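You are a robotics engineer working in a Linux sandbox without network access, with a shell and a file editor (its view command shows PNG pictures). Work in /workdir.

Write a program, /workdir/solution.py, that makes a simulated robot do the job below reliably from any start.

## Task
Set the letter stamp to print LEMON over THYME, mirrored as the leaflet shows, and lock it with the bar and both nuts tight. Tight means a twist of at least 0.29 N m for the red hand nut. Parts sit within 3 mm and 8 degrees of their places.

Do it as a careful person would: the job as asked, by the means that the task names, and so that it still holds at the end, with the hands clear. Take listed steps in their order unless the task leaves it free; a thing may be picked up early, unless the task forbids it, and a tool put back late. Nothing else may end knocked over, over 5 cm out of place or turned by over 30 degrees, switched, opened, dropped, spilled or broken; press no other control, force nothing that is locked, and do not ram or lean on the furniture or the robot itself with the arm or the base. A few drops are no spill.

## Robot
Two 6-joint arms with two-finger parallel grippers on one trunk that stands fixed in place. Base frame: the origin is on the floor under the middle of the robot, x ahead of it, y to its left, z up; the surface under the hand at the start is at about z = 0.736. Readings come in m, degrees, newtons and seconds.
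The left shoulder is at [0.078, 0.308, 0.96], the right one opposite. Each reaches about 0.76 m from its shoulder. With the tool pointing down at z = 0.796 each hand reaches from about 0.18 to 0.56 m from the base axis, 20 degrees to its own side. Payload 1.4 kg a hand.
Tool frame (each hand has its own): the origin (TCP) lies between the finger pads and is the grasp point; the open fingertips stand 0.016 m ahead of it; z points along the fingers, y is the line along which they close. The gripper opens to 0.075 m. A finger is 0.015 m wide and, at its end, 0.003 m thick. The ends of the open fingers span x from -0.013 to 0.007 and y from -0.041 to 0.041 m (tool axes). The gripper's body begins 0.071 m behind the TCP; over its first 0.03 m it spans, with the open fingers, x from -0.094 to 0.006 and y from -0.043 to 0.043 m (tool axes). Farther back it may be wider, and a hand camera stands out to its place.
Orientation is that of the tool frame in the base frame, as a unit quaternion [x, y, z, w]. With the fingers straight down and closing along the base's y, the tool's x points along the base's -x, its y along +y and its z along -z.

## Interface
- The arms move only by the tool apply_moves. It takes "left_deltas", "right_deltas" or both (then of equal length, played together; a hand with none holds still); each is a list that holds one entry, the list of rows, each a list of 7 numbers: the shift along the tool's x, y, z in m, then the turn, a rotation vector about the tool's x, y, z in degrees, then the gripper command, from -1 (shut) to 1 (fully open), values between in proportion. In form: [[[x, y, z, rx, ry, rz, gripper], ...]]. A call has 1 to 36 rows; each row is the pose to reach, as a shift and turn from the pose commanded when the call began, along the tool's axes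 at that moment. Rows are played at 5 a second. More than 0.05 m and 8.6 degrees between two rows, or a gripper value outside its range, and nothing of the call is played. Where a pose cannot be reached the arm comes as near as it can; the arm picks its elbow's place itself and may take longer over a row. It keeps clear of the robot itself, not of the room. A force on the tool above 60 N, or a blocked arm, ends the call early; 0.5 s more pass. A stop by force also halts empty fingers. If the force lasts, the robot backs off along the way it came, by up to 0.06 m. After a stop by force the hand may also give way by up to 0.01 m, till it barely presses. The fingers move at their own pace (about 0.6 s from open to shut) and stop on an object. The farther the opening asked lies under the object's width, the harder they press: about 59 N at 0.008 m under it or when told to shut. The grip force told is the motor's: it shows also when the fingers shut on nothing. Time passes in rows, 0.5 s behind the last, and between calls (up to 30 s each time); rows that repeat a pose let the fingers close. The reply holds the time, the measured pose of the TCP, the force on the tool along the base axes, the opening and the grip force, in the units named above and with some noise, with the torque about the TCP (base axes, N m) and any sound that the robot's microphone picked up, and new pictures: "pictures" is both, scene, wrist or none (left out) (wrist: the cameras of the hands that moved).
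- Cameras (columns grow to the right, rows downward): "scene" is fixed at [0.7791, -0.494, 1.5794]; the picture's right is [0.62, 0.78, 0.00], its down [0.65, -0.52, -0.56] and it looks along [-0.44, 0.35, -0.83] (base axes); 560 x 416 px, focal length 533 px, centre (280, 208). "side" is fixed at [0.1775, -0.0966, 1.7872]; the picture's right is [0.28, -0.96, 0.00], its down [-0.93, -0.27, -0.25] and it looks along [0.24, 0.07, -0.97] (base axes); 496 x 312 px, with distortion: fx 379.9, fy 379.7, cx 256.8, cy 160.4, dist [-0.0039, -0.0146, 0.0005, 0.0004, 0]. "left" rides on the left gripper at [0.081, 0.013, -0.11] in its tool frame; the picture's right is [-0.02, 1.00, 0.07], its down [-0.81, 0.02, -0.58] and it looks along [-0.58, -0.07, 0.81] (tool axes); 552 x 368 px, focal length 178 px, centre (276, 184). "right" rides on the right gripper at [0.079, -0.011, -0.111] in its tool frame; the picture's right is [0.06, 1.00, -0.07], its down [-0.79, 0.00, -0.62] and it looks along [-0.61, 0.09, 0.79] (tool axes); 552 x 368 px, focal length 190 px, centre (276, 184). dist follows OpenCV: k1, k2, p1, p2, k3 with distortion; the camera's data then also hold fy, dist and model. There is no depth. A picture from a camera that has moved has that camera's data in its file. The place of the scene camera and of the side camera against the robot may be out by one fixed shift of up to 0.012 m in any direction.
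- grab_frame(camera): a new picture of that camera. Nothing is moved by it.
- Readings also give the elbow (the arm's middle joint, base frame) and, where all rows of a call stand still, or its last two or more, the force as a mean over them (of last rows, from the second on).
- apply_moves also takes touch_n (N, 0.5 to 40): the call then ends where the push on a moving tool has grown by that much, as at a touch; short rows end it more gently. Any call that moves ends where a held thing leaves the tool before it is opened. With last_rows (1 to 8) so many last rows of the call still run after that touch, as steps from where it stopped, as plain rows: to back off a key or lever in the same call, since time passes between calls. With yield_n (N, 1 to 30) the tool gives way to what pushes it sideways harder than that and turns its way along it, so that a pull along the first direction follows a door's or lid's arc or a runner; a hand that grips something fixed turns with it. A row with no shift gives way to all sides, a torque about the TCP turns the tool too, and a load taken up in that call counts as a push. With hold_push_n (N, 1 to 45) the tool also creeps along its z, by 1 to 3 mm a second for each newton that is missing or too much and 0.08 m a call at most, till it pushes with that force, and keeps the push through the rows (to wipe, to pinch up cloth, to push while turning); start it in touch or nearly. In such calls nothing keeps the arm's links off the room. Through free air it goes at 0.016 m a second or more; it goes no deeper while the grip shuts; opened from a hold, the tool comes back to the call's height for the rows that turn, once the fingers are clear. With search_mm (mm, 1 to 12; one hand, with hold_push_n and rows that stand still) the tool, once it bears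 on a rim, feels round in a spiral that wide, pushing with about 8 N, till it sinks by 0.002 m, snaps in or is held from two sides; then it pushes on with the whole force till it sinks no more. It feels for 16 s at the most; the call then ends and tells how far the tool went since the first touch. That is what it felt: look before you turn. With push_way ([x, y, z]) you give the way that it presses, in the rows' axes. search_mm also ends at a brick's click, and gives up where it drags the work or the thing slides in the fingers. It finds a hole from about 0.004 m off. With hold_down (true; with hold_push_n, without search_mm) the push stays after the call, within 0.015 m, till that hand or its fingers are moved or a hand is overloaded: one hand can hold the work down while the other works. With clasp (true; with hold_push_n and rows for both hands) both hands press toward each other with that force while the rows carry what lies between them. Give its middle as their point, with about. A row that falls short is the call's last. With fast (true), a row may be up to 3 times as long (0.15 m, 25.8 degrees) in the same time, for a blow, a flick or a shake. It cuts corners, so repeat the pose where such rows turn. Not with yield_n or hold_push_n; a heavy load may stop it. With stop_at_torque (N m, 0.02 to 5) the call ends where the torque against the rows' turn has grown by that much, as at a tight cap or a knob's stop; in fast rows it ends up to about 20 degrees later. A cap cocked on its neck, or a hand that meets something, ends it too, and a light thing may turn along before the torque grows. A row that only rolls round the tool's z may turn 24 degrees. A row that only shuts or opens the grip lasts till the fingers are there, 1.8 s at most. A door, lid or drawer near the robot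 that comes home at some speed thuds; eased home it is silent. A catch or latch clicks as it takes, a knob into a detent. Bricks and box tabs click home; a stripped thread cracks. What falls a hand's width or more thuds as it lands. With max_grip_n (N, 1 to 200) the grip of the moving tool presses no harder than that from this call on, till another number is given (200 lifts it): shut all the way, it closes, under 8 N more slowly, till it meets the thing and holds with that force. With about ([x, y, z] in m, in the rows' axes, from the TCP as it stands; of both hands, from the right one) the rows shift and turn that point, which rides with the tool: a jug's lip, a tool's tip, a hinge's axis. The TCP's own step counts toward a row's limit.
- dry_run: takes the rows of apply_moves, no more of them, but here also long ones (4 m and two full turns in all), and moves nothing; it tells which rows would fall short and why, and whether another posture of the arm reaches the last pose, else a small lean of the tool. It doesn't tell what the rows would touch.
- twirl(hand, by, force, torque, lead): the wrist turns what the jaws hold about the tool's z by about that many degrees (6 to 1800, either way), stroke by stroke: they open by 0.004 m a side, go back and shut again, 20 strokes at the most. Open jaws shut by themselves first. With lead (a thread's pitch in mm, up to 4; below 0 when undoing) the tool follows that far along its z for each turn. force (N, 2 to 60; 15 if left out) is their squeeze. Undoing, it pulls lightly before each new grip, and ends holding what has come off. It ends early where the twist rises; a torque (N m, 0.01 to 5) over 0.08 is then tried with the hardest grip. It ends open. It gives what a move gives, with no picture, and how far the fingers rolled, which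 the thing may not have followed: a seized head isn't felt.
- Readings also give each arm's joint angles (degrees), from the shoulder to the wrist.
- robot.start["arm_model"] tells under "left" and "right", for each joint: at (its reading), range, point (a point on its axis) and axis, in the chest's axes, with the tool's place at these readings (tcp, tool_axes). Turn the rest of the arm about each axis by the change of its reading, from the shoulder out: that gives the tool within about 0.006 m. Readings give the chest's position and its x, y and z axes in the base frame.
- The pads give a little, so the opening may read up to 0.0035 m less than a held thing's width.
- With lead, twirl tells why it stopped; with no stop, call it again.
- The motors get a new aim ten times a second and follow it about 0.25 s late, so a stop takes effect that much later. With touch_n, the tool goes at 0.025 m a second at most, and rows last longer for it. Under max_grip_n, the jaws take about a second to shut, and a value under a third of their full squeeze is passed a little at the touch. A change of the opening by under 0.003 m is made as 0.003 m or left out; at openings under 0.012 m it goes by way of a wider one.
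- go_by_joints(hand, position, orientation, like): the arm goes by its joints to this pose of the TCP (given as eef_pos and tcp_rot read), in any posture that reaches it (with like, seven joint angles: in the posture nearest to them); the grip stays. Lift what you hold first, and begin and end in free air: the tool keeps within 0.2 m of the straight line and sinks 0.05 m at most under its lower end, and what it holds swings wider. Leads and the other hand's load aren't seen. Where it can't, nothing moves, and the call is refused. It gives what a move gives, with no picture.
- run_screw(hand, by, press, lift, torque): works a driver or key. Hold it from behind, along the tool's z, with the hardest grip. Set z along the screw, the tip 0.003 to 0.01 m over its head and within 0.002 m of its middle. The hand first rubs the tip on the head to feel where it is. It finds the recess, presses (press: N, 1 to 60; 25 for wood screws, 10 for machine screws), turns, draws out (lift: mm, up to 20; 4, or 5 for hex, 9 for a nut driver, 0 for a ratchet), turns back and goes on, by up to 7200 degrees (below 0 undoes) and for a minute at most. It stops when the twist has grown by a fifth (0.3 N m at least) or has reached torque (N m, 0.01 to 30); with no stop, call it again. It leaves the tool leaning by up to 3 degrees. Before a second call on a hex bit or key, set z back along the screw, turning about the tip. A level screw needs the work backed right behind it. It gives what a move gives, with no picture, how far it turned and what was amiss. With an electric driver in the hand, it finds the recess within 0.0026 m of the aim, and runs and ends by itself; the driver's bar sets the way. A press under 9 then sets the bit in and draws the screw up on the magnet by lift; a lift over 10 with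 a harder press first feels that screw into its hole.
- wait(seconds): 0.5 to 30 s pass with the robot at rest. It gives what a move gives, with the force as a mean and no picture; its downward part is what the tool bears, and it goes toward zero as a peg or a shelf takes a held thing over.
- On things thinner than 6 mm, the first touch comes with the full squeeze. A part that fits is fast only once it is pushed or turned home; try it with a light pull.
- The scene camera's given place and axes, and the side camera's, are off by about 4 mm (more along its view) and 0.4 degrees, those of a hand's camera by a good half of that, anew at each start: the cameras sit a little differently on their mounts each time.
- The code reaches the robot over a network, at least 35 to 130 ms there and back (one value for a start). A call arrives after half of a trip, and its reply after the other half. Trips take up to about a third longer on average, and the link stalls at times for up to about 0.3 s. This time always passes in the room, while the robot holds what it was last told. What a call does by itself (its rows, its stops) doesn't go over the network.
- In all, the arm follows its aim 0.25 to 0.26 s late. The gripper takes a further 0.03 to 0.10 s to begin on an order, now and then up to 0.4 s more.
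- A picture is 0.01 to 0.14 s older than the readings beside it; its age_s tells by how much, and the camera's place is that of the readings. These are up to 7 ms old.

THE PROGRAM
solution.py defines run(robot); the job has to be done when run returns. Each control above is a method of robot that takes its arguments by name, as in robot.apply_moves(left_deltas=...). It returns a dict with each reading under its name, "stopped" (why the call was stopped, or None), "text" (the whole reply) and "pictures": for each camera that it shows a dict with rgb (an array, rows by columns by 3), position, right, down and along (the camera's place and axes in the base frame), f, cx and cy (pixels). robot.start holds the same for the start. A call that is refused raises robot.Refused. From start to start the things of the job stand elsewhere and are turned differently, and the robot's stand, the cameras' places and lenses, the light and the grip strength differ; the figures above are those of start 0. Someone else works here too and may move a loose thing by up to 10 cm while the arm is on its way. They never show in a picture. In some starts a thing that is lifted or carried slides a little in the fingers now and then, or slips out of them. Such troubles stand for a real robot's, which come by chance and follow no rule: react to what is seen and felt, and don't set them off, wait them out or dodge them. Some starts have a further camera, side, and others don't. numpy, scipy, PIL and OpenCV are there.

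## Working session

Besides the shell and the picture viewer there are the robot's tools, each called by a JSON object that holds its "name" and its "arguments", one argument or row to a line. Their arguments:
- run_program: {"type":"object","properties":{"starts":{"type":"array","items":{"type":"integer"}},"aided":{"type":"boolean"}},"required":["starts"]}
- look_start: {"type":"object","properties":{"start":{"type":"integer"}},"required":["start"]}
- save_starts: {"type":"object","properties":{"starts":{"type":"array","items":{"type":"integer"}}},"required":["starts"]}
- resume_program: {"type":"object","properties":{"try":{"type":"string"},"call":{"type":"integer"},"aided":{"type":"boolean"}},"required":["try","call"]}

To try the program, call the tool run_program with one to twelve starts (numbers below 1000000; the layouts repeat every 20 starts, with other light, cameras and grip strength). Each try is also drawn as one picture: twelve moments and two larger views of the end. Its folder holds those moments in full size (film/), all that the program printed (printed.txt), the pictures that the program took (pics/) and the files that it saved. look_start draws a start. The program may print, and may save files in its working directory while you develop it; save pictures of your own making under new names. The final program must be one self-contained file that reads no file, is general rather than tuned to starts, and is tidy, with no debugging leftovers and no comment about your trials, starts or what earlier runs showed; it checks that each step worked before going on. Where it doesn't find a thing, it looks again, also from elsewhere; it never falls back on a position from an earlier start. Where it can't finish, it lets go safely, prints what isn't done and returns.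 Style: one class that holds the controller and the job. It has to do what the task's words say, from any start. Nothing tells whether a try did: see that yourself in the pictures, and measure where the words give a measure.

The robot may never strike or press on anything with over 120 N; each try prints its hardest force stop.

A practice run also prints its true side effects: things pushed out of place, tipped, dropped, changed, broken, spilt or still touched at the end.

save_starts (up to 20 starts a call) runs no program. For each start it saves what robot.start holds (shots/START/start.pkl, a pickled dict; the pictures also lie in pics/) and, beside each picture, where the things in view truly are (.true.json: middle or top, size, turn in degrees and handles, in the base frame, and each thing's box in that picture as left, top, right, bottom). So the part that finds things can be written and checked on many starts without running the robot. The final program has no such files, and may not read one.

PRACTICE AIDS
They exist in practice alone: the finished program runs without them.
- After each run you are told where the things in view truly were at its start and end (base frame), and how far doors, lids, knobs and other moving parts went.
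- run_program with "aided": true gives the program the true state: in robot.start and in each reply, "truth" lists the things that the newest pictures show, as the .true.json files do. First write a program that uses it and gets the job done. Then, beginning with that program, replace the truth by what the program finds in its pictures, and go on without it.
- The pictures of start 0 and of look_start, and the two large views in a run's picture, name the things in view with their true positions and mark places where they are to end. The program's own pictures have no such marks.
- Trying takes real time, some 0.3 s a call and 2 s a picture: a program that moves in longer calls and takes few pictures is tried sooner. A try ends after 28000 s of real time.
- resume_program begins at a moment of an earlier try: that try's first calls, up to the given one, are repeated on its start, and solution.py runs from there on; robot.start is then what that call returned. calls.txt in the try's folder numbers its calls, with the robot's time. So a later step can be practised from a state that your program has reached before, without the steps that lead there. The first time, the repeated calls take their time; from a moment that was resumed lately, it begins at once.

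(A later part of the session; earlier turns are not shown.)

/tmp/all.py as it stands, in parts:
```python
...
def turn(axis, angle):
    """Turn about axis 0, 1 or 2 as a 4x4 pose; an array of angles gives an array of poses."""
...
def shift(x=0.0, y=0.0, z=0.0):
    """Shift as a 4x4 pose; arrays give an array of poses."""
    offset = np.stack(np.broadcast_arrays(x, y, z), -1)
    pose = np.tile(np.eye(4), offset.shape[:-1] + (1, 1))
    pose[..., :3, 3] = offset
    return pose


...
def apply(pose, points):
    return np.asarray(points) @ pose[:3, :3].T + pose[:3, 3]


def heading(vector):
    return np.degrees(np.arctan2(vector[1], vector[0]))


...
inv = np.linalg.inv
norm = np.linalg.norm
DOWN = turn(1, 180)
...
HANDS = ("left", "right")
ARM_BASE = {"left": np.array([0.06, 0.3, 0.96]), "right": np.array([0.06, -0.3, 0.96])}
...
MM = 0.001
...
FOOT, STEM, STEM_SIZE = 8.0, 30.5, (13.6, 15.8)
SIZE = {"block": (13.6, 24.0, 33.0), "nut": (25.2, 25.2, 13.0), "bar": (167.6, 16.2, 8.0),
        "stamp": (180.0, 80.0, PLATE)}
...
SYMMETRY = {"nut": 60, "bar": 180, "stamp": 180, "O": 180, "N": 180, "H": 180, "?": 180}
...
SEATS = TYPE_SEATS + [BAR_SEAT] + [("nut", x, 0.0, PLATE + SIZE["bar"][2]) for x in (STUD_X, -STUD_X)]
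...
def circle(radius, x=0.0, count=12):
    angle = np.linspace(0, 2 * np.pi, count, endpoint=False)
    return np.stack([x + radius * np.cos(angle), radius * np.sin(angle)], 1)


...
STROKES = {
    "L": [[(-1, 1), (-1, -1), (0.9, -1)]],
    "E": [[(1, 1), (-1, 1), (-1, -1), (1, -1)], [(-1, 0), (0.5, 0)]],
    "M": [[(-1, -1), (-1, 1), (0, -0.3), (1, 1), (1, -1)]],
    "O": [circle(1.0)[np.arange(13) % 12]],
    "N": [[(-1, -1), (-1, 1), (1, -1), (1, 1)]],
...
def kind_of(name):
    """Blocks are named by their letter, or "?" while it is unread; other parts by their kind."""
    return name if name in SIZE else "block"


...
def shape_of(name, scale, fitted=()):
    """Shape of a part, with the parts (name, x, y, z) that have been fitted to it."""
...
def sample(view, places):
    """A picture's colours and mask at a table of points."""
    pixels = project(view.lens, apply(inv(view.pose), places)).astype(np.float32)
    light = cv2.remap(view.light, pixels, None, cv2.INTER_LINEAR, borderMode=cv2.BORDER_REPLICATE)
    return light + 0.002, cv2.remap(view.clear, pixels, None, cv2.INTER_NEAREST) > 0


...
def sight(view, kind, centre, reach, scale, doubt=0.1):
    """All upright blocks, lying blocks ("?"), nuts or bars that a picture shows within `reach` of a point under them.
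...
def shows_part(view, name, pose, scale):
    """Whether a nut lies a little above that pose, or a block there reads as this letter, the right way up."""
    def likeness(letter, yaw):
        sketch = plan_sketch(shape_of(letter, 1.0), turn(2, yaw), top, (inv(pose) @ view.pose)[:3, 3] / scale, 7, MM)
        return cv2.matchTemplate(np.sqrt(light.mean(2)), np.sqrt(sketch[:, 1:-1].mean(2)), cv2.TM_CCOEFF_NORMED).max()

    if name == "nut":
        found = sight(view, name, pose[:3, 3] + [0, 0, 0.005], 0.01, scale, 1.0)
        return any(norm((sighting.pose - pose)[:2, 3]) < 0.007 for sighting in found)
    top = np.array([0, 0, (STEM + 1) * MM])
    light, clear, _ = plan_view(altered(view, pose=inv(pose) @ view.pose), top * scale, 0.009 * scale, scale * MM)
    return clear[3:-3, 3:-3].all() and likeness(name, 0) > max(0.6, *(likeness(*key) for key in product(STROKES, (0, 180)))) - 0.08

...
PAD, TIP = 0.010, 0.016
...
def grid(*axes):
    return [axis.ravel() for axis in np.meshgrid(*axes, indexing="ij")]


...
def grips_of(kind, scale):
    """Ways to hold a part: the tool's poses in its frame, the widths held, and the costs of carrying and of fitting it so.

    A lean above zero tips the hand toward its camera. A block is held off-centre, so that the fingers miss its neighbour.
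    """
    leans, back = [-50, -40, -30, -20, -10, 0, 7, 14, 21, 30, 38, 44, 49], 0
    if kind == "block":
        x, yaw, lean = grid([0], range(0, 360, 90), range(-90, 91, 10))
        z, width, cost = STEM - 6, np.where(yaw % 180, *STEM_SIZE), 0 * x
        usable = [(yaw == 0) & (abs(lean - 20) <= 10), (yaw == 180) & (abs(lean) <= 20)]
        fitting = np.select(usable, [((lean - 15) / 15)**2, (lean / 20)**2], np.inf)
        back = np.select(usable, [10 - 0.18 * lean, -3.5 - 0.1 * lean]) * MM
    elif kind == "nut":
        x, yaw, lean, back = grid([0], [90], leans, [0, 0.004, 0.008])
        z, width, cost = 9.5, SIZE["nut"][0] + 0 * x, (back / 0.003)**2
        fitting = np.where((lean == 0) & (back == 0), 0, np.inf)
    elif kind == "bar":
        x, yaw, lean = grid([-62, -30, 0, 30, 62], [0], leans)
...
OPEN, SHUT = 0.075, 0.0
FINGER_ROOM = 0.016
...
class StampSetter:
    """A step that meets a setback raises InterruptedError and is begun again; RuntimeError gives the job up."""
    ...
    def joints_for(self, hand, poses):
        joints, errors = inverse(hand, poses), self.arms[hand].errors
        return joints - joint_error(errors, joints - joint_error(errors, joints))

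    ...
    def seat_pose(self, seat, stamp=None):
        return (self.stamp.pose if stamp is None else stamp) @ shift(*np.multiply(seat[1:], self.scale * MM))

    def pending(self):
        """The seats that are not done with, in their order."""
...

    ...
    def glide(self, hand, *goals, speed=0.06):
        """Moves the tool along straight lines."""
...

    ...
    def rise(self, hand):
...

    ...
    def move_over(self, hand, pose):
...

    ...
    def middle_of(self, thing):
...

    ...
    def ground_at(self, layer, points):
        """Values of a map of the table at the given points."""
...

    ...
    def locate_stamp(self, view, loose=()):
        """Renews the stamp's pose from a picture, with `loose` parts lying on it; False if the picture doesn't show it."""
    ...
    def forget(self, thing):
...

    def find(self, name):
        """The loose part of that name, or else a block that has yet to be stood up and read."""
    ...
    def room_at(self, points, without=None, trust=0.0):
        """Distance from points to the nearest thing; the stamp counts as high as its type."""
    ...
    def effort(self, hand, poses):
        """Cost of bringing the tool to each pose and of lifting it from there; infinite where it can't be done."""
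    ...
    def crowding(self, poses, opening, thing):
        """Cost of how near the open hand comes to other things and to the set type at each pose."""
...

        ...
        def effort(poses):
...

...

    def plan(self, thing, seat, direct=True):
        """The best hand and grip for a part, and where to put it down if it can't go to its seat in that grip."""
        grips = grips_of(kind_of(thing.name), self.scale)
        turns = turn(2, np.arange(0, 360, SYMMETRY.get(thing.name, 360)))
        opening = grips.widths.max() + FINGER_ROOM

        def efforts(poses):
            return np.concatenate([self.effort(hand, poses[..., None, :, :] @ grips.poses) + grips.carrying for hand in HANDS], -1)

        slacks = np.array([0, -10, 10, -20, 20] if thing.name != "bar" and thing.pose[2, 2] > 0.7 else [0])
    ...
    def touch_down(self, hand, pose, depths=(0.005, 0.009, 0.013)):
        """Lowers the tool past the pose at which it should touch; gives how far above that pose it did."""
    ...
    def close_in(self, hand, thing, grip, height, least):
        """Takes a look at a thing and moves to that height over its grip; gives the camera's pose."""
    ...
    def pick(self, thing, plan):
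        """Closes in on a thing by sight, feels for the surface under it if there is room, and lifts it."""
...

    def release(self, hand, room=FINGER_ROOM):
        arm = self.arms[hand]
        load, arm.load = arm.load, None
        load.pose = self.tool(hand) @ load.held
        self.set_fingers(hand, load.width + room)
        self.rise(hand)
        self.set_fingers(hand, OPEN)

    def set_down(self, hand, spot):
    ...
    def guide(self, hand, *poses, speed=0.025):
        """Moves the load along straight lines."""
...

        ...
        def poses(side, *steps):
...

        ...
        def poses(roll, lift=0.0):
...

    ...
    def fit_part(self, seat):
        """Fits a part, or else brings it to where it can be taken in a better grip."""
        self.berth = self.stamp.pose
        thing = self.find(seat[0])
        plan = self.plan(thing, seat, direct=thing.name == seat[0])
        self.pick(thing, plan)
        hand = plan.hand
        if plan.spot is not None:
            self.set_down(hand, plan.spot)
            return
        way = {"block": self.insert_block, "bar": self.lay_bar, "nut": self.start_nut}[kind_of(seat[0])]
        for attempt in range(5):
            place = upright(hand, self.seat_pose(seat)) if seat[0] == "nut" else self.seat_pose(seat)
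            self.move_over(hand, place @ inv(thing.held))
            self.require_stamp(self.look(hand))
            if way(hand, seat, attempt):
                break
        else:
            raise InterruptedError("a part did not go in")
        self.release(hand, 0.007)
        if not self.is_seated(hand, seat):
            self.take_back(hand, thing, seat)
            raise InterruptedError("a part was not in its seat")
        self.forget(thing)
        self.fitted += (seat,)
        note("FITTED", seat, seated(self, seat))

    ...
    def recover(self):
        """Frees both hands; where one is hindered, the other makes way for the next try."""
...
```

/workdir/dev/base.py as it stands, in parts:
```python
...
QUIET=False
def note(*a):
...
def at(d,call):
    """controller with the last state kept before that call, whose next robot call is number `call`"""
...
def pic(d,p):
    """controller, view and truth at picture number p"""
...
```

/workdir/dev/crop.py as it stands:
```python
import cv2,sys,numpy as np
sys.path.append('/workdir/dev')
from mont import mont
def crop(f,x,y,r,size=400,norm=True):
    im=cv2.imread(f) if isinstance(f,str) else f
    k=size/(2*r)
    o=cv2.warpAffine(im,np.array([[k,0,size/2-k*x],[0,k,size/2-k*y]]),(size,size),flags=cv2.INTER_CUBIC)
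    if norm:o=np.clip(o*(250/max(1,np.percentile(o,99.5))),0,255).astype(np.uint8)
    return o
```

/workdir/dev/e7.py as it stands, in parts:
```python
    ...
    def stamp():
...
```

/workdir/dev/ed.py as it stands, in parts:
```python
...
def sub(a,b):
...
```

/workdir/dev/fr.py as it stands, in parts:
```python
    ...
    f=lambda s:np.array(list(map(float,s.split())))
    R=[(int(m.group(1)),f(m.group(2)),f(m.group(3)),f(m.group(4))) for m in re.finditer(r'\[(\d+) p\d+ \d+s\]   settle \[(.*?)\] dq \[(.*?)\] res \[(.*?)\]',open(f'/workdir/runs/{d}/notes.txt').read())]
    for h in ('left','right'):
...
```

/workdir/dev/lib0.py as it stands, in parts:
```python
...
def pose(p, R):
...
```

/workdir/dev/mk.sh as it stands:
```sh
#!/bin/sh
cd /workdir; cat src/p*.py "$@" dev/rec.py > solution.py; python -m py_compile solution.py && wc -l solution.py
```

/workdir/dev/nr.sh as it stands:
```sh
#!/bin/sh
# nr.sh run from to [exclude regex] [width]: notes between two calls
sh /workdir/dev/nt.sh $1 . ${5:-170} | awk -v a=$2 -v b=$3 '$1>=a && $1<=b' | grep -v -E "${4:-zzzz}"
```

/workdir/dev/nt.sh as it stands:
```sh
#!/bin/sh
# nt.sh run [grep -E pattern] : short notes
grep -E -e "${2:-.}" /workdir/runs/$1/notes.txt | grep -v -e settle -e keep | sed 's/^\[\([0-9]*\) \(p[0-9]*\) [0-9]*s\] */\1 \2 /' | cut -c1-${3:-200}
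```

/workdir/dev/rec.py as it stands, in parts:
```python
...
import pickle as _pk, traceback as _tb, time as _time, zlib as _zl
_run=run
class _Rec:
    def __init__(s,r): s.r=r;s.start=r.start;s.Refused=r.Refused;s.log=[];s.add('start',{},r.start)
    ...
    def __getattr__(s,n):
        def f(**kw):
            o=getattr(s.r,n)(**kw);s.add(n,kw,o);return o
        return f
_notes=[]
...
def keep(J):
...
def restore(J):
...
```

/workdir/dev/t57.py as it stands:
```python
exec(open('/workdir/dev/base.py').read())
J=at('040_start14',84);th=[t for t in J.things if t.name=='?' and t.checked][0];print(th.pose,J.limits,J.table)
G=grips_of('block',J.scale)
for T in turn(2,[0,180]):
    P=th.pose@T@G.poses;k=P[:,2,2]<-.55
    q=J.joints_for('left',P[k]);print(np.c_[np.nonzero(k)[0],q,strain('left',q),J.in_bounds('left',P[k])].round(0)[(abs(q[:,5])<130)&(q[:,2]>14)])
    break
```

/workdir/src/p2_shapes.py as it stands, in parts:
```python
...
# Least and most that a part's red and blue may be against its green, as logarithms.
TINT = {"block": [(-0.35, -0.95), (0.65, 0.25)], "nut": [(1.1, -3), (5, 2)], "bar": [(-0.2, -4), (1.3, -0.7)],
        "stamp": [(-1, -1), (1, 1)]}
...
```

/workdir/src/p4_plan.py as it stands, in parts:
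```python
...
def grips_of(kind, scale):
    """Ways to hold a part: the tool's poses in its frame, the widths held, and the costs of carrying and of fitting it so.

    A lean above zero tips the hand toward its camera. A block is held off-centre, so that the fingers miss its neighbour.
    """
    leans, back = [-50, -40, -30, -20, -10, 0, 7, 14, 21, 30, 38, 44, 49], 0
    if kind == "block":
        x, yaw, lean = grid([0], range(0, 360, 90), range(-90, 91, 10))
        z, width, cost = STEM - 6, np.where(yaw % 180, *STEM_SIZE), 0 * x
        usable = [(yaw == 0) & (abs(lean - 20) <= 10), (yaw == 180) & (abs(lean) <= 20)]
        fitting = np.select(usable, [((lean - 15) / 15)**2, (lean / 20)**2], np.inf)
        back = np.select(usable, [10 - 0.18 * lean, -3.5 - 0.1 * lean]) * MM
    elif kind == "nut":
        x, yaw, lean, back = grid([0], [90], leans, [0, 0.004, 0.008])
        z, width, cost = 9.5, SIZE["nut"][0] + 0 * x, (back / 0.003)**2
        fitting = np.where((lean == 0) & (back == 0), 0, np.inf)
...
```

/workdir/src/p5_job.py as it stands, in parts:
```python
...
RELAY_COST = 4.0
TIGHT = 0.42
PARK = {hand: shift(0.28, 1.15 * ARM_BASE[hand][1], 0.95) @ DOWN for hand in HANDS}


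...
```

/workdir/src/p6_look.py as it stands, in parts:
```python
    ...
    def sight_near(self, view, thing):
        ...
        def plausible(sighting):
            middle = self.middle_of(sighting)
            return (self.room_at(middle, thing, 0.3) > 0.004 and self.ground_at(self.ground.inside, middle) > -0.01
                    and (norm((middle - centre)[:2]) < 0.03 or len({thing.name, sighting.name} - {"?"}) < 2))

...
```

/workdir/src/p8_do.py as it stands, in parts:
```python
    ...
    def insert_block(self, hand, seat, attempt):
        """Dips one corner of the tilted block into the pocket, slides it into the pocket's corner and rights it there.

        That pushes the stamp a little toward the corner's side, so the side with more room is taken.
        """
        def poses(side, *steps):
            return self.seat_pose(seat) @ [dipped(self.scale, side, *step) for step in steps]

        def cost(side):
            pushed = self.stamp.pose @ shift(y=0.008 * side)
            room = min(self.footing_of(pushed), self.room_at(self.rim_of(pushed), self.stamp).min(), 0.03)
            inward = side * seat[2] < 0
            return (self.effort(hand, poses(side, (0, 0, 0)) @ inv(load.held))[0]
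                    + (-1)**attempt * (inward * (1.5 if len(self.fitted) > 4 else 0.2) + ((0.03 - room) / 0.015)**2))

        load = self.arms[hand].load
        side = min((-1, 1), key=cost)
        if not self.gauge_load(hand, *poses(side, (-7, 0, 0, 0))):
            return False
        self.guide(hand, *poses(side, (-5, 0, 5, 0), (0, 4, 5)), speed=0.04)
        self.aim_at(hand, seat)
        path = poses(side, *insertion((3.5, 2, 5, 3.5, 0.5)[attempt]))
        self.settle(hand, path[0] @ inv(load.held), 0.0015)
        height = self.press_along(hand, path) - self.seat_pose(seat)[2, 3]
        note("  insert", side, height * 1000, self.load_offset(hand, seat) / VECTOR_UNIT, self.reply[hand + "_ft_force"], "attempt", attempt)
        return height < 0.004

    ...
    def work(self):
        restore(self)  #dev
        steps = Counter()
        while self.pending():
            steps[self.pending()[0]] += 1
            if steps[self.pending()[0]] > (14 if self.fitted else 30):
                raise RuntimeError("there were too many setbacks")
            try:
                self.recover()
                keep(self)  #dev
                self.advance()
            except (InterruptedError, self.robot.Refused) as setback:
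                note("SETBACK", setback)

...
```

```bash
cd /workdir; cat > /tmp/e1.py <<'E'
exec(open('/workdir/dev/ed.py').read())
sub("range(0, 360, 90), range(-90, 91, 10))","range(0, 360, 90), range(-130, 131, 10))")
sub('''[(1.1, -3), (5, 2)], "bar": [(-0.2, -4), (1.3, -0.7)],''','''[(1.1, -9), (5, 2)], "bar": [(-0.2, -9), (1.3, -0.7)],''')
sub('''        side = min((-1, 1), key=cost)
''','''        side = min((-1, 1), key=cost)
        self.guide(hand, *poses(side, (-7, 0, 32, 0)), speed=0.08)
''')
E
python /tmp/e1.py; python dev/t57.py; python - <<'E'
import re
s=open('/workdir/dev/rec.py').read()
s=s.replace("        def f(**kw):\n","        def f(**kw):\n            if len(s.log)>CAP: raise ValueError('CALL CAP')\n").replace("_run=run\n","_run=run;CAP=1900\n")
open('/workdir/dev/rec.py','w').write(s)
E
grep -h "FITTED ('nut\|letter not read" runs/03[6-9]*/notes.txt runs/040_start5/notes.txt | wc -l
```

```text
[[-0.   -0.67  0.74  0.64]
 [-0.    0.74  0.67  0.25]
 [-1.    0.   -0.    0.75]
 [ 0.    0.    0.    1.  ]] (np.float64(0.6760446887399247), np.float64(-0.606), np.float64(0.354)) 0.7453806306508604
[[ 26. -10.  72.  47.  33.  58. -46.   0.   1.]
 [ 54. -16.  69.  66.  20.  55. 127.  inf   1.]
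 [ 55. -14.  70.  58.  34.  64. 126.  inf   1.]
 [ 56. -12.  75.  43.  50.  72. 126.  inf   1.]]
7
```

```bash
cd /workdir; cat > /tmp/e2.py <<'E'
exec(open('/workdir/dev/ed.py').read())
sub('''np.where(yaw % 180, *STEM_SIZE), 0 * x
''','''np.where(yaw % 180, *STEM_SIZE), np.where((yaw % 180 == 0) & (lean < -80), np.inf, 0)
''')
sub('''        found = sight(view, name, pose[:3, 3] + [0, 0, 0.005], 0.01, scale, 1.0)
        return any(norm((sighting.pose - pose)[:2, 3]) < 0.007 for sighting in found)
''','''        ring = np.insert(circle(7.5, count=24), 2, SIZE["nut"][2] + 4, axis=1)
        light, clear = sample(view, apply(pose, ring[None] * scale * MM))
        note("  red", np.sort(np.log(light[..., 0] / light[..., 1]).ravel())[::4], clear.mean())
        return np.mean(clear & (light[..., 0] > 2.5 * light[..., 1])) > 0.7
''')
E
python /tmp/e2.py; cat > dev/t58.py <<'E'
exec(open('/workdir/dev/base.py').read())
import re
for d in sorted(os.listdir('runs'))[-24:]:
    try: N=open(f'runs/{d}/notes.txt').read().split('\n')
    except: continue
    for i,l in enumerate(N):
        if "FITTED ('nut" in l or 'FITTED [nut' in l or ('letter not read' in l and any('started' in x for x in N[max(0,i-25):i])):
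            p=int(re.search(r' p(\d+) ',l)[1])
            try: J,v,T=pic(d,p)
            except BaseException as e: print(d,p,repr(e));continue
            seat=J.pending()[0];QUIET=True
            for a in J.arms.values(): a.load=None
            ok=J.locate_stamp(v,(seat,));QUIET=False;print(d,p,ok,end=' ');print(shows_part(v,'nut',J.seat_pose(seat),J.scale))
E
python dev/t58.py 2>&1 | paste - - | cut -c1-120
```

```text
032_start4 263 True   red [-0.05000000074505806, -0.009999999776482582, 0.17000000178813934, 0.5699999928474426, 0.63999
038_start10 186 True   red [2.009999990463257, 2.0299999713897705, 2.059999942779541, 2.069999933242798, 2.0999999046325
038_start10 337 True   red [1.8799999952316284, 1.9299999475479126, 1.9500000476837158, 1.9700000286102295, 1.9800000190
038_start11 272 True   red [2.109999895095825, 2.1600000858306885, 2.180000066757202, 2.2100000381469727, 2.240000009536
038_start12 294 True   red [2.4200000762939453, 2.5, 2.5299999713897705, 2.549999952316284, 2.5999999046325684, 2.609999
038_start12 367 True   red [2.640000104904175, 2.7300000190734863, 2.7799999713897705, 2.809999942779541, 2.819999933242
038_start15 185 True   red [1.7000000476837158, 1.7599999904632568, 1.7899999618530273, 1.809999942779541, 1.84000003337
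038_start15 236 True   red [2.0, 2.0399999618530273, 2.049999952316284, 2.0799999237060547, 2.119999885559082, 2.1500000
038_start8 192 True   red [1.7300000190734863, 1.7899999618530273, 1.809999942779541, 1.8300000429153442, 1.899999976158
038_start8 256 True   red [1.6399999856948853, 1.7599999904632568, 1.7999999523162842, 1.840000033378601, 1.860000014305
038_start9 164 True   red [1.8899999856948853, 1.9500000476837158, 2.009999990463257, 2.0199999809265137, 2.079999923706
038_start9 196 True   red [2.140000104904175, 2.2200000286102295, 2.25, 2.2699999809265137, 2.299999952316284, 2.3499999
040_start5 173 True   red [2.2100000381469727, 2.2899999618530273, 2.319999933242798, 2.359999895095825, 2.3900001049041
040_start5 174 True   red [2.200000047683716, 2.2799999713897705, 2.299999952316284, 2.319999933242798, 2.36999988555908
040_start5 175 True   red [1.4700000286102295, 1.4900000095367432, 1.5499999523162842, 1.590000033378601, 1.620000004768
040_start5 176 True   red [1.4600000381469727, 1.5099999904632568, 1.5800000429153442, 1.649999976158142, 1.679999947547
040_start5 177 True   red [1.5099999904632568, 1.5399999618530273, 1.559999942779541, 1.6399999856948853, 1.690000057220
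```

```bash
cd /workdir; grep -H " plan " runs/038*/notes.txt runs/040*/notes.txt | sed 's/runs.//; s/.notes.txt:/ /' | awk '{for(i=1;i<=NF;i++) if($i=="take" && $(i+1)>2.5) print}' | cut -c1-130 | head -40
```

```text
038_start11 [469 p132 748s] plan M right cost 7.22 take 2.66 grip 70 slack 0 tilt 40.01 [0.51 -0.37]
038_start11 [605 p163 946s] plan bar right cost 32.17 take 24.19 grip 10 slack 0 tilt 38.01 [0.49 -0.17]
038_start12 [441 p122 743s] plan Y left cost 9.87 take 4.79 grip 52 slack 0 tilt 50.01 [0.52 -0.04]
038_start12 [1198 p312 1845s] plan nut right cost 9.66 take 4.97 grip 36 slack 0 tilt 48.94 [0.4 0.14]
038_start13 [500 p136 818s] plan Y right cost 7.29 take 2.73 grip 70 slack -10 tilt 39.99 [0.36 0.13]
038_start13 [560 p150 910s] plan M right cost 7.5 take 3.14 grip 50 slack 10 tilt 30.02 [0.36 0.13]
038_start8 [160 p57 268s] plan M right cost 12.8 take 8.43 grip 50 slack -10 tilt 30.01 [0.35 -0.06]
038_start8 [308 p92 491s] plan T right cost 5.28 take 4.6 grip 11 slack 0 tilt 19.99 direct
038_start9 [217 p73 469s] plan O left cost 9.65 take 5.08 grip 13 slack 10 tilt 40 [0.4 0.17]
040_start16 [529 p204 883s] plan ? right cost 11.05 take 5.92 grip 23 slack 0 tilt 50 [0.52 -0.23]
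040_start16 [547 p208 912s] plan ? right cost 12.44 take 2.6 grip 19 slack 0 tilt 10 [0.33 0.07]
040_start16 [573 p215 963s] plan ? right cost 12.57 take 7.44 grip 61 slack 0 tilt 50 [0.52 -0.23]
040_start16 [591 p219 994s] plan ? right cost 13.77 take 8.65 grip 61 slack 0 tilt 50 [0.52 -0.23]
040_start16 [608 p223 1023s] plan ? right cost 14.79 take 4.95 grip 19 slack 0 tilt 10 [0.33 0.07]
040_start16 [614 p225 1039s] plan ? left cost 15.88 take 6.05 grip 75 slack 0 tilt 10 [0.33 0.08]
040_start16 [629 p229 1057s] plan ? left cost 13.99 take 4.15 grip 75 slack 0 tilt 10 [0.33 0.07]
040_start16 [644 p233 1076s] plan ? left cost 13.71 take 3.88 grip 75 slack 0 tilt 10 [0.33 0.07]
040_start16 [750 p275 1266s] plan ? right cost 17.28 take 12.15 grip 23 slack 0 tilt 50 [0.52 -0.23]
040_start16 [767 p279 1295s] plan ? right cost 17.58 take 7.74 grip 19 slack 0 tilt 10 [0.33 0.07]
040_start16 [773 p281 1311s] plan ? right cost 19.74 take 14.62 grip 61 slack 0 tilt 49.99 [0.52 -0.23]
040_start16 [792 p285 1343s] plan ? right cost 20.29 take 15.16 grip 23 slack 0 tilt 50 [0.52 -0.23]
040_start16 [809 p289 1373s] plan ? left cost 20.88 take 11.04 grip 75 slack 0 tilt 10 [0.33 0.08]
040_start16 [832 p296 1412s] plan ? right cost 21.6 take 11.77 grip 19 slack 0 tilt 10 [0.33 0.07]
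040_start17 [275 p88 484s] plan M right cost 4.6 take 4.25 grip 10 slack 0 tilt 10 direct
040_start17 [330 p101 568s] plan N right cost 3.26 take 2.62 grip 11 slack -10 tilt 20.41 direct
040_start17 [456 p132 757s] plan Y right cost 11.22 take 6.8 grip 9 slack -10 tilt 0.02 [0.46 -0.01]
040_start17 [514 p146 836s] plan M right cost 4.93 take 4.39 grip 47 slack 0 tilt 0.01 direct
040_start17 [577 p162 933s] plan bar right cost 70.16 take 10.14 grip 38 slack 0 tilt 48.87 [0.68 -0.15]
040_start17 [782 p212 1230s] plan nut right cost 36.8 take 21.83 grip 38 slack 20 tilt 49.01 [0.46 0.11]
040_start5 [283 p87 440s] plan T right cost 4.78 take 3.29 grip 45 slack 10 tilt 20 direct
```

```bash
cd /workdir; sh dev/nr.sh 040_start17 570 900 "stamp \[|touch|tap|confirm|load|lower|near" 140 | head -40; ls runs/040_start17
```

```text
575 p161 FITTED [E -33 -17 24] true [-0.2, 0.1, -0.9] yaw -1 tilt 0
575 p161 berth 21.07 work [9.9] [0.46 -0.04] 90 from [0.54 -0.21] 73.32 right 136 [bar ?]
577 p162 berth 18.27 work [9.9] [0.46 -0.04] 90 from [0.54 -0.21] 73.32 right 136 [bar]
577 p162 plan bar right cost 70.16 take 10.14 grip 38 slack 0 tilt 48.87 [0.68 -0.15]
588 p165 grip 16.1 16.82 56.1 [1.6 0 1.2]
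601 p168 berth 17.47 work [11.9] [0.46 -0.04] 90 from [0.54 -0.21] 73.32 right 136 []
611 p171 grip 5.1 5.19 55.7 [-0.48 0 0.19]
619 p172 berth 15.91 work [11.9] [0.46 -0.04] 90 from [0.46 -0.04] 89.92 right 135 []
627 p175 grip 5.3 5.19 55.6 [-0.12 0 -0.48]
635 p176 berth 5.36 work [9.4] [0.46 -0.04] 89.79 from [0.46 -0.04] 89.79 None 0 []
635 p176 plan bar right cost 11.44 take 1.83 grip 24 slack 0 tilt 44.84 [0.54 -0.17]
646 p179 grip 16.1 16.82 56.1 [0.81 0 -0.32]
651 p181 SETBACK the place was not free
665 p183 berth 5.36 work [9.4] [0.46 -0.04] 89.79 from [0.46 -0.04] 89.79 None 0 []
665 p183 plan bar right cost 9.05 take 0.33 grip 35 slack 0 tilt 31 [0.52 -0.23]
677 p186 grip 16.1 16.82 56 [-0.46 0 -0.39]
692 p189 berth 3.36 work [7.4] [0.46 -0.04] 89.79 from [0.46 -0.04] 89.79 None 0 []
692 p189 plan bar right cost 4.42 take 1.38 grip 60 slack 0 tilt 21.21 direct
703 p192 grip 16.1 16.82 55.9 [1.3 0 1.2]
718 p197 SETBACK the stamp was not in its place
729 p199 plan bar right cost 3.55 take 1.38 grip 60 slack 0 tilt 21.14 direct
742 p202 grip 16.1 16.82 55.8 [1.5 0 0.13]
758 p208 miss [0.54 0.15]
779 p211 bar end 0.17
779 p211 FITTED [bar 0 0 32] true [0.0, 0.0, -0.2] yaw -179 tilt 0
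780 p211 berth 2.51 work [6.5] [0.45 -0.05] 89.6 from [0.45 -0.05] 89.6 None 0 []
782 p212 at (8,13,-8;1)
782 p212 plan nut right cost 36.8 take 21.83 grip 38 slack 20 tilt 49.01 [0.46 0.11]
790 p214 SETBACK the hand was hindered
791 p214 berth 2.51 work [6.5] [0.45 -0.05] 89.6 from [0.45 -0.05] 89.6 None 0 []
791 p214 GAVE UP the nut is out of reach
797 p214 cpu 289.37
calls.txt
film
film.png
log.pkl
notes.txt
pics
printed.txt
snaps.pkl
solution.py
states.pkl
```

```bash
cd /workdir; cat dev/pv.py | head -20; python dev/pv.py 040_start17 f 212 214
```

```text
# pv.py run mode n...   pictures by their number p..; mode f=full, c=crop round the fingers
import sys,glob,os;sys.path.append('/workdir/dev')
from crop import *
d='/workdir/runs/'+sys.argv[1];F=sorted(glob.glob(d+'/pics/*.png'),key=lambda f:int(os.path.basename(f).split('_')[0]));N=sorted({int(os.path.basename(f).split('_')[0]) for f in F});ims=[]
for n in sys.argv[3:]:
    f=[f for f in F if int(os.path.basename(f).split('_')[0])==N[int(n)]][0]
    im=cv2.imread(f) if sys.argv[2]=='f' else crop(f,276,165,{'c':55,'m':100}[sys.argv[2]],330)
    cv2.putText(im,n,(2,14),0,.5,(255,0,0),1);ims.append(im)
cv2.imwrite('/workdir/dev/a.png',mont(ims,min(len(ims),2 if sys.argv[2]=='f' else 4)))
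```

View /workdir/dev/a.png

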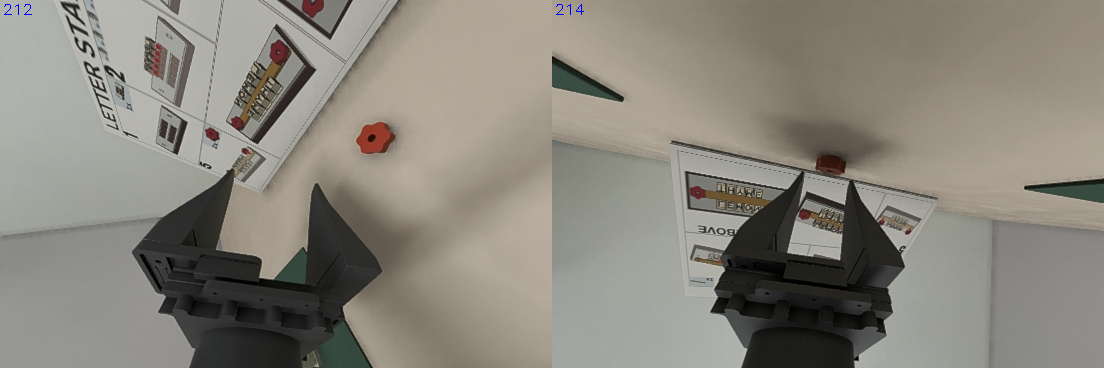

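```bash
cd /workdir; cat > /tmp/e3.py <<'E'
exec(open('/workdir/dev/ed.py').read())
sub('''    def plan(self, thing, seat, direct=True):
''','''    def reach_effort(self, thing, poses):
        """Cost of the easiest grip on a part in each of the poses."""
        grips = grips_of(kind_of(thing.name), self.scale)
        turns = turn(2, np.arange(0, 360, 20 if thing.name == "nut" else SYMMETRY.get(thing.name, 360)))
        grasps = poses[:, None, None] @ turns[:, None] @ grips.poses
        return np.min([self.effort(hand, grasps) + grips.carrying for hand in HANDS], (0, 2, 3))

    def plan_rake(self, thing):
        """The hand that rakes a part nearer, the pose against the part that lays its shut fingers over the far edge, and the way."""
        hand = min(HANDS, key=lambda hand: norm(self.middle_of(thing) - ARM_BASE[hand]))
        outward = turn(2, heading(self.middle_of(thing) - ARM_BASE[hand]))
        points = apply(inv(outward) @ thing.pose, shape_of(thing.name, self.scale).points)
        edge = outward @ shift(points[:, 0].max() + 0.005, np.median(points[:, 1]), points[:, 2].max())
        tilts, rolls = grid((45, 50, 55), range(-100, 101, 10))
        poses = edge @ turn(1, -tilts) @ turn(2, rolls) @ DOWN @ shift(z=-TIP)
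        efforts = self.effort(hand, poses) + self.crowding(poses, SHUT, thing)
        angles, lengths = grid(range(-20, 21, 10), (0.03, 0.045, 0.06, 0.075))
        ways = (outward @ turn(2, angles) @ shift(-lengths))[:, :3, 3]
        path = self.middle_of(thing) + ways[:, None] * np.linspace(0, 1.3, 9)[:, None]
        room = np.minimum(self.room_at(path, thing).min(1), self.ground_at(self.ground.footing, path[:, 6]) + 0.012)
        costs = self.reach_effort(thing, shift(*ways.T) @ thing.pose).clip(0, 20) + (np.maximum(0.04 - room, 0) / 0.005)**2 + abs(angles) / 20
        note("rake", thing.name, hand, efforts.min(), tilts[efforts.argmin()], rolls[efforts.argmin()], costs.min(), ways[costs.argmin()])
        if np.isinf(efforts.min()):
            raise RuntimeError(f"the {thing.name} is out of reach")
        return SimpleNamespace(hand=hand, grip=inv(thing.pose) @ poses[efforts.argmin()], way=ways[costs.argmin()])

    def plan(self, thing, seat, direct=True):
''')
sub('''    def release(self, hand, room=FINGER_ROOM):
''','''    def rake_in(self, thing):
        """Draws a part that can't be gripped where it lies nearer to an arm."""
        plan = self.plan_rake(thing)
        self.arms[plan.hand].opening = SHUT
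        self.move_over(plan.hand, thing.pose @ plan.grip)
        for height, least in ((0.025, 0.3), (0.01, 0)):
            self.close_in(plan.hand, thing, plan.grip, height, least)
        pose = thing.pose @ plan.grip
        pose = shift(z=self.touch_down(plan.hand, pose) - 0.005) @ pose
        self.glide(plan.hand, shift(*plan.way) @ pose, speed=0.03)
        self.rise(plan.hand)
        thing.pose, thing.checked = shift(*plan.way) @ thing.pose, False

    def release(self, hand, room=FINGER_ROOM):
''')
sub('''        thing = self.find(seat[0])
''','''        thing = self.find(seat[0])
        if self.reach_effort(thing, thing.pose[None])[0] > (30 if thing.name in STROKES else 6):
            self.rake_in(thing)
            return
''')
E
python /tmp/e3.py; cat > dev/t59.py <<'E'
exec(open('/workdir/dev/base.py').read())
for d,c,n in (('040_start17',792,'nut'),('038_start12',1199,'nut'),('040_start17',578,'bar'),('038_start12',442,'Y'),('040_start14',84,'?')):
    J=at(d,c)
    for th in J.things:
        if th.name==n and th.trust>.3:
            print(d,n,th.pose[:2,3],J.reach_effort(th,th.pose[None]))
            if J.reach_effort(th,th.pose[None])>1: print(J.joints_for(*(lambda p:(p.hand,th.pose@p.grip))(J.plan_rake(th))))
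            if n=='?': J.berth=J.stamp.pose;t=time.time();p=J.plan(th,SEATS[0],False);print(p.spot,time.time()-t)
E
python dev/t59.py
```

```text
040_start17 nut [ 0.76 -0.2 ] [inf]
rake nut right 0.96 55 100 0.52 [-0.07, -0.01, 0.0]
[ 11.53  81.08  45.18   0.86  93.61 -99.6 ]
040_start17 nut [ 0.48 -0.39] [0.]
038_start12 nut [ 0.67 -0.  ] [1.22]
rake nut right 0.65 45 100 0.38 [-0.07, -0.03, 0.0]
[ 32.25  76.59  47.47   8.11  94.03 -99.11]
040_start17 bar [ 0.44 -0.27] [0.]
038_start12 Y [0.67 0.06] [0.77]
040_start14 ? [0.64 0.25] [0.55]
plan ? left cost 11.1 take 0.68 grip 26 slack 0 tilt 39.94 [0.34, 0.05]
[[ 0.    0.84 -0.54  0.34]
 [ 0.   -0.54 -0.84  0.05]
 [-1.    0.   -0.    0.75]
 [ 0.    0.    0.    1.  ]] 0.7500765323638916
```

```bash
cd /workdir; cat > /tmp/e4.py <<'E'
exec(open('/workdir/dev/ed.py').read())
sub('''            return (self.room_at(middle, thing, 0.3) > 0.004 and self.ground_at(self.ground.inside, middle) > -0.01
''','''            margin = 0.02 if sighting.name == "?" else -0.01
            return (self.room_at(middle, thing, 0.3) > 0.004 and self.ground_at(self.ground.inside, middle) > margin
''')
sub('''            if steps[self.pending()[0]] > (14 if self.fitted else 30):''','''            if steps[self.pending()[0]] > (16 if self.fitted else 30) or self.reply["t"] > PATIENCE:''')
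sub('''TIGHT = 0.42
''','''TIGHT = 0.42
PATIENCE = 6000
''')
E
python /tmp/e4.py; cat > /tmp/x_rake.py <<'E'

def _work(J):
    restore(J)
    near=min((t for t in J.things if t.name=='nut' and t.trust>.3),key=lambda t:t.pose[0,3]);J.forget(near)
    for k in range(3):
        try:
            J.recover();keep(J);J.berth=J.stamp.pose
            th=J.find('nut');e=J.reach_effort(th,th.pose[None])[0];note('effort',e,th.pose[:2,3])
            if e>6: J.rake_in(th)
            else:
                p=J.plan(th,SEATS[-1],False);J.pick(th,p);J.set_down(p.hand,p.spot);return
        except InterruptedError as s: note('SETBACK',s)
StampSetter.work=_work
E
python dev/rs.py 040_start17 85 /tmp/x_rake.py; grep -n keep runs/040_start17/notes.txt | head -3;  grep -n keep runs/040_start14/notes.txt | head -5
```

```text
2163 solution.py
state 73 RESUME CALL 73
1:[2 p2 0s] keep
9:[65 p34 76s] keep
13:[67 p35 108s] keep
1:[2 p2 0s] keep
9:[65 p34 74s] keep
23:[83 p42 127s] keep
```

{"name": "resume_program", "arguments": {
  "try": "040_start17",
  "call": 73,
  "aided": true
}}

```text
start 17: the program ran to its end; ended at 175 s after 20 calls; force stops 0; side effects: none; picture: runs/041_start17/film.png
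truly, at the start (base frame, m): letter stamp block middle [0.647, -0.188, 0.775], turned -64.0 degrees; letter l block middle [0.528, -0.13, 0.767], turned -138.0 degrees; letter e block middle [0.435, -0.451, 0.767], turned 17.0 degrees; letter m block middle [0.455, -0.14, 0.767], turned -65.0 degrees; letter o block middle [0.554, -0.165, 0.767], turned -152.0 degrees; letter n block middle [0.524, -0.279, 0.767], turned 160.0 degrees; letter t block middle [0.472, 0.04, 0.767], turned -39.0 degrees; letter h block middle [0.57, 0.057, 0.771], turned 44.0 degrees; letter y block middle [0.556, -0.33, 0.767], turned -69.0 degrees; letter m block middle [0.476, -0.101, 0.767], turned -131.0 degrees; letter e block middle [0.49, -0.03, 0.767], turned -145.0 degrees; brass lock bar middle [0.503, -0.248, 0.754], turned -91.0 degrees; red hand nut middle [0.744, -0.217, 0.756], turned 73.0 degrees; red hand nut middle [0.47, -0.397, 0.756], turned -107.0 degrees; letter a block middle [0.598, 0.027, 0.771], turned -91.0 degrees; short type mat middle [0.627, -0.439, 0.752], turned -92.0 degrees
truly, at the end (base frame, m): letter stamp block middle [0.642, -0.187, 0.775], turned -65.0 degrees; letter l block middle [0.528, -0.13, 0.767], turned -138.0 degrees; letter e block middle [0.435, -0.451, 0.767], turned 17.0 degrees; letter m block middle [0.455, -0.14, 0.767], turned -65.0 degrees; letter o block middle [0.554, -0.165, 0.767], turned -152.0 degrees; letter n block middle [0.524, -0.279, 0.767], turned 160.0 degrees; letter t block middle [0.472, 0.04, 0.767], turned -39.0 degrees; letter h block middle [0.57, 0.057, 0.771], turned 44.0 degrees; letter y block middle [0.556, -0.33, 0.767], turned -69.0 degrees; letter m block middle [0.476, -0.101, 0.767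], turned -131.0 degrees; letter e block middle [0.49, -0.03, 0.767], turned -145.0 degrees; brass lock bar middle [0.503, -0.248, 0.754], turned -91.0 degrees; red hand nut middle [0.726, -0.217, 0.756], turned 76.0 degrees; red hand nut middle [0.47, -0.397, 0.756], turned -107.0 degrees; short type mat middle [0.627, -0.439, 0.752], turned -92.0 degrees
Not done, as the nut is out of reach: L, E, M, O, N, T, H, Y, M, E, bar, nut, nut
```

```bash
cd /workdir; cut -c1-170 runs/041_start17/notes.txt; python dev/pv.py 041_start17 f 3 4 5 6
```

```text
[2 p2 147s] keep
[4 p3 150s]   near nut 0.02 [[nut 0.85]]
[4 p3 150s]   at (12,15,-8;1)
[4 p3 150s] effort inf [0.76 -0.2]
[4 p3 150s] rake nut right 695.23 55 40 52.73 [-0.03 0.01 0]
[6 p4 152s]   confirm nut [0.87 0.88] 0.97 0.96 0.24 [-0.5 1.4 -0.01 0.01 0 -0.07]
[7 p4 154s]   settle [0.34 -0.52 -0.29] dq [-0.06 11 -11.5 0.04 -0.15 0.7] res [-0.04 0.27 -0.5 0.26 0.02 -0.05] trim [0 0 0 0 0 0]
[8 p5 154s]   confirm nut [0] 0 0 0 [0 0 0 -0 0 -0]
[9 p5 155s]   settle [0.28 1.5 0.01] dq [-0.04 2.2 -1.1 -1.1 0.02 -0.05] res [0.1 0.04 0.04 -0.27 -0.04 0.07] trim [-0.01 0.08 -0.25 0.05 0 -0]
[10 p5 157s]   touch 5.97 pressed 10.97 [7.3 2.2 3.8]
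[12 p5 161s] keep
[15 p6 164s]   near nut 0.02 [[nut 0.84]]
[15 p6 164s]   at (8,16,-8;1)
[18 p7 169s]   near nut 0.02 [[nut 0.81]]
[18 p7 169s]   at (9,16,-8;1)
[18 p7 169s] effort 1.05 [0.74 -0.2]
[18 p7 169s] GAVE UP the nut is out of reach
[18 p7 169s] keep
[20 p7 175s] cpu 0.4
```

View /workdir/dev/a.png

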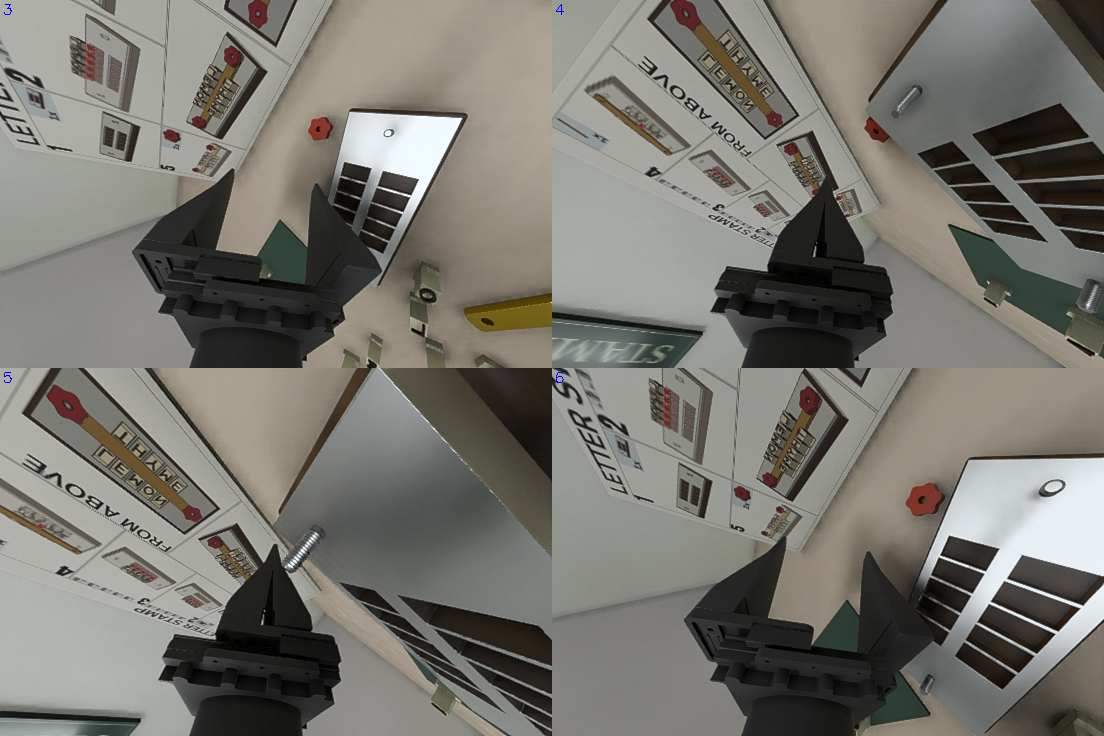

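```bash
cd /workdir; sh dev/mk.sh; df -h /workdir | tail -1
```

```text
2148 solution.py
/dev/vda        252G  8.4G   73G  11% /
```

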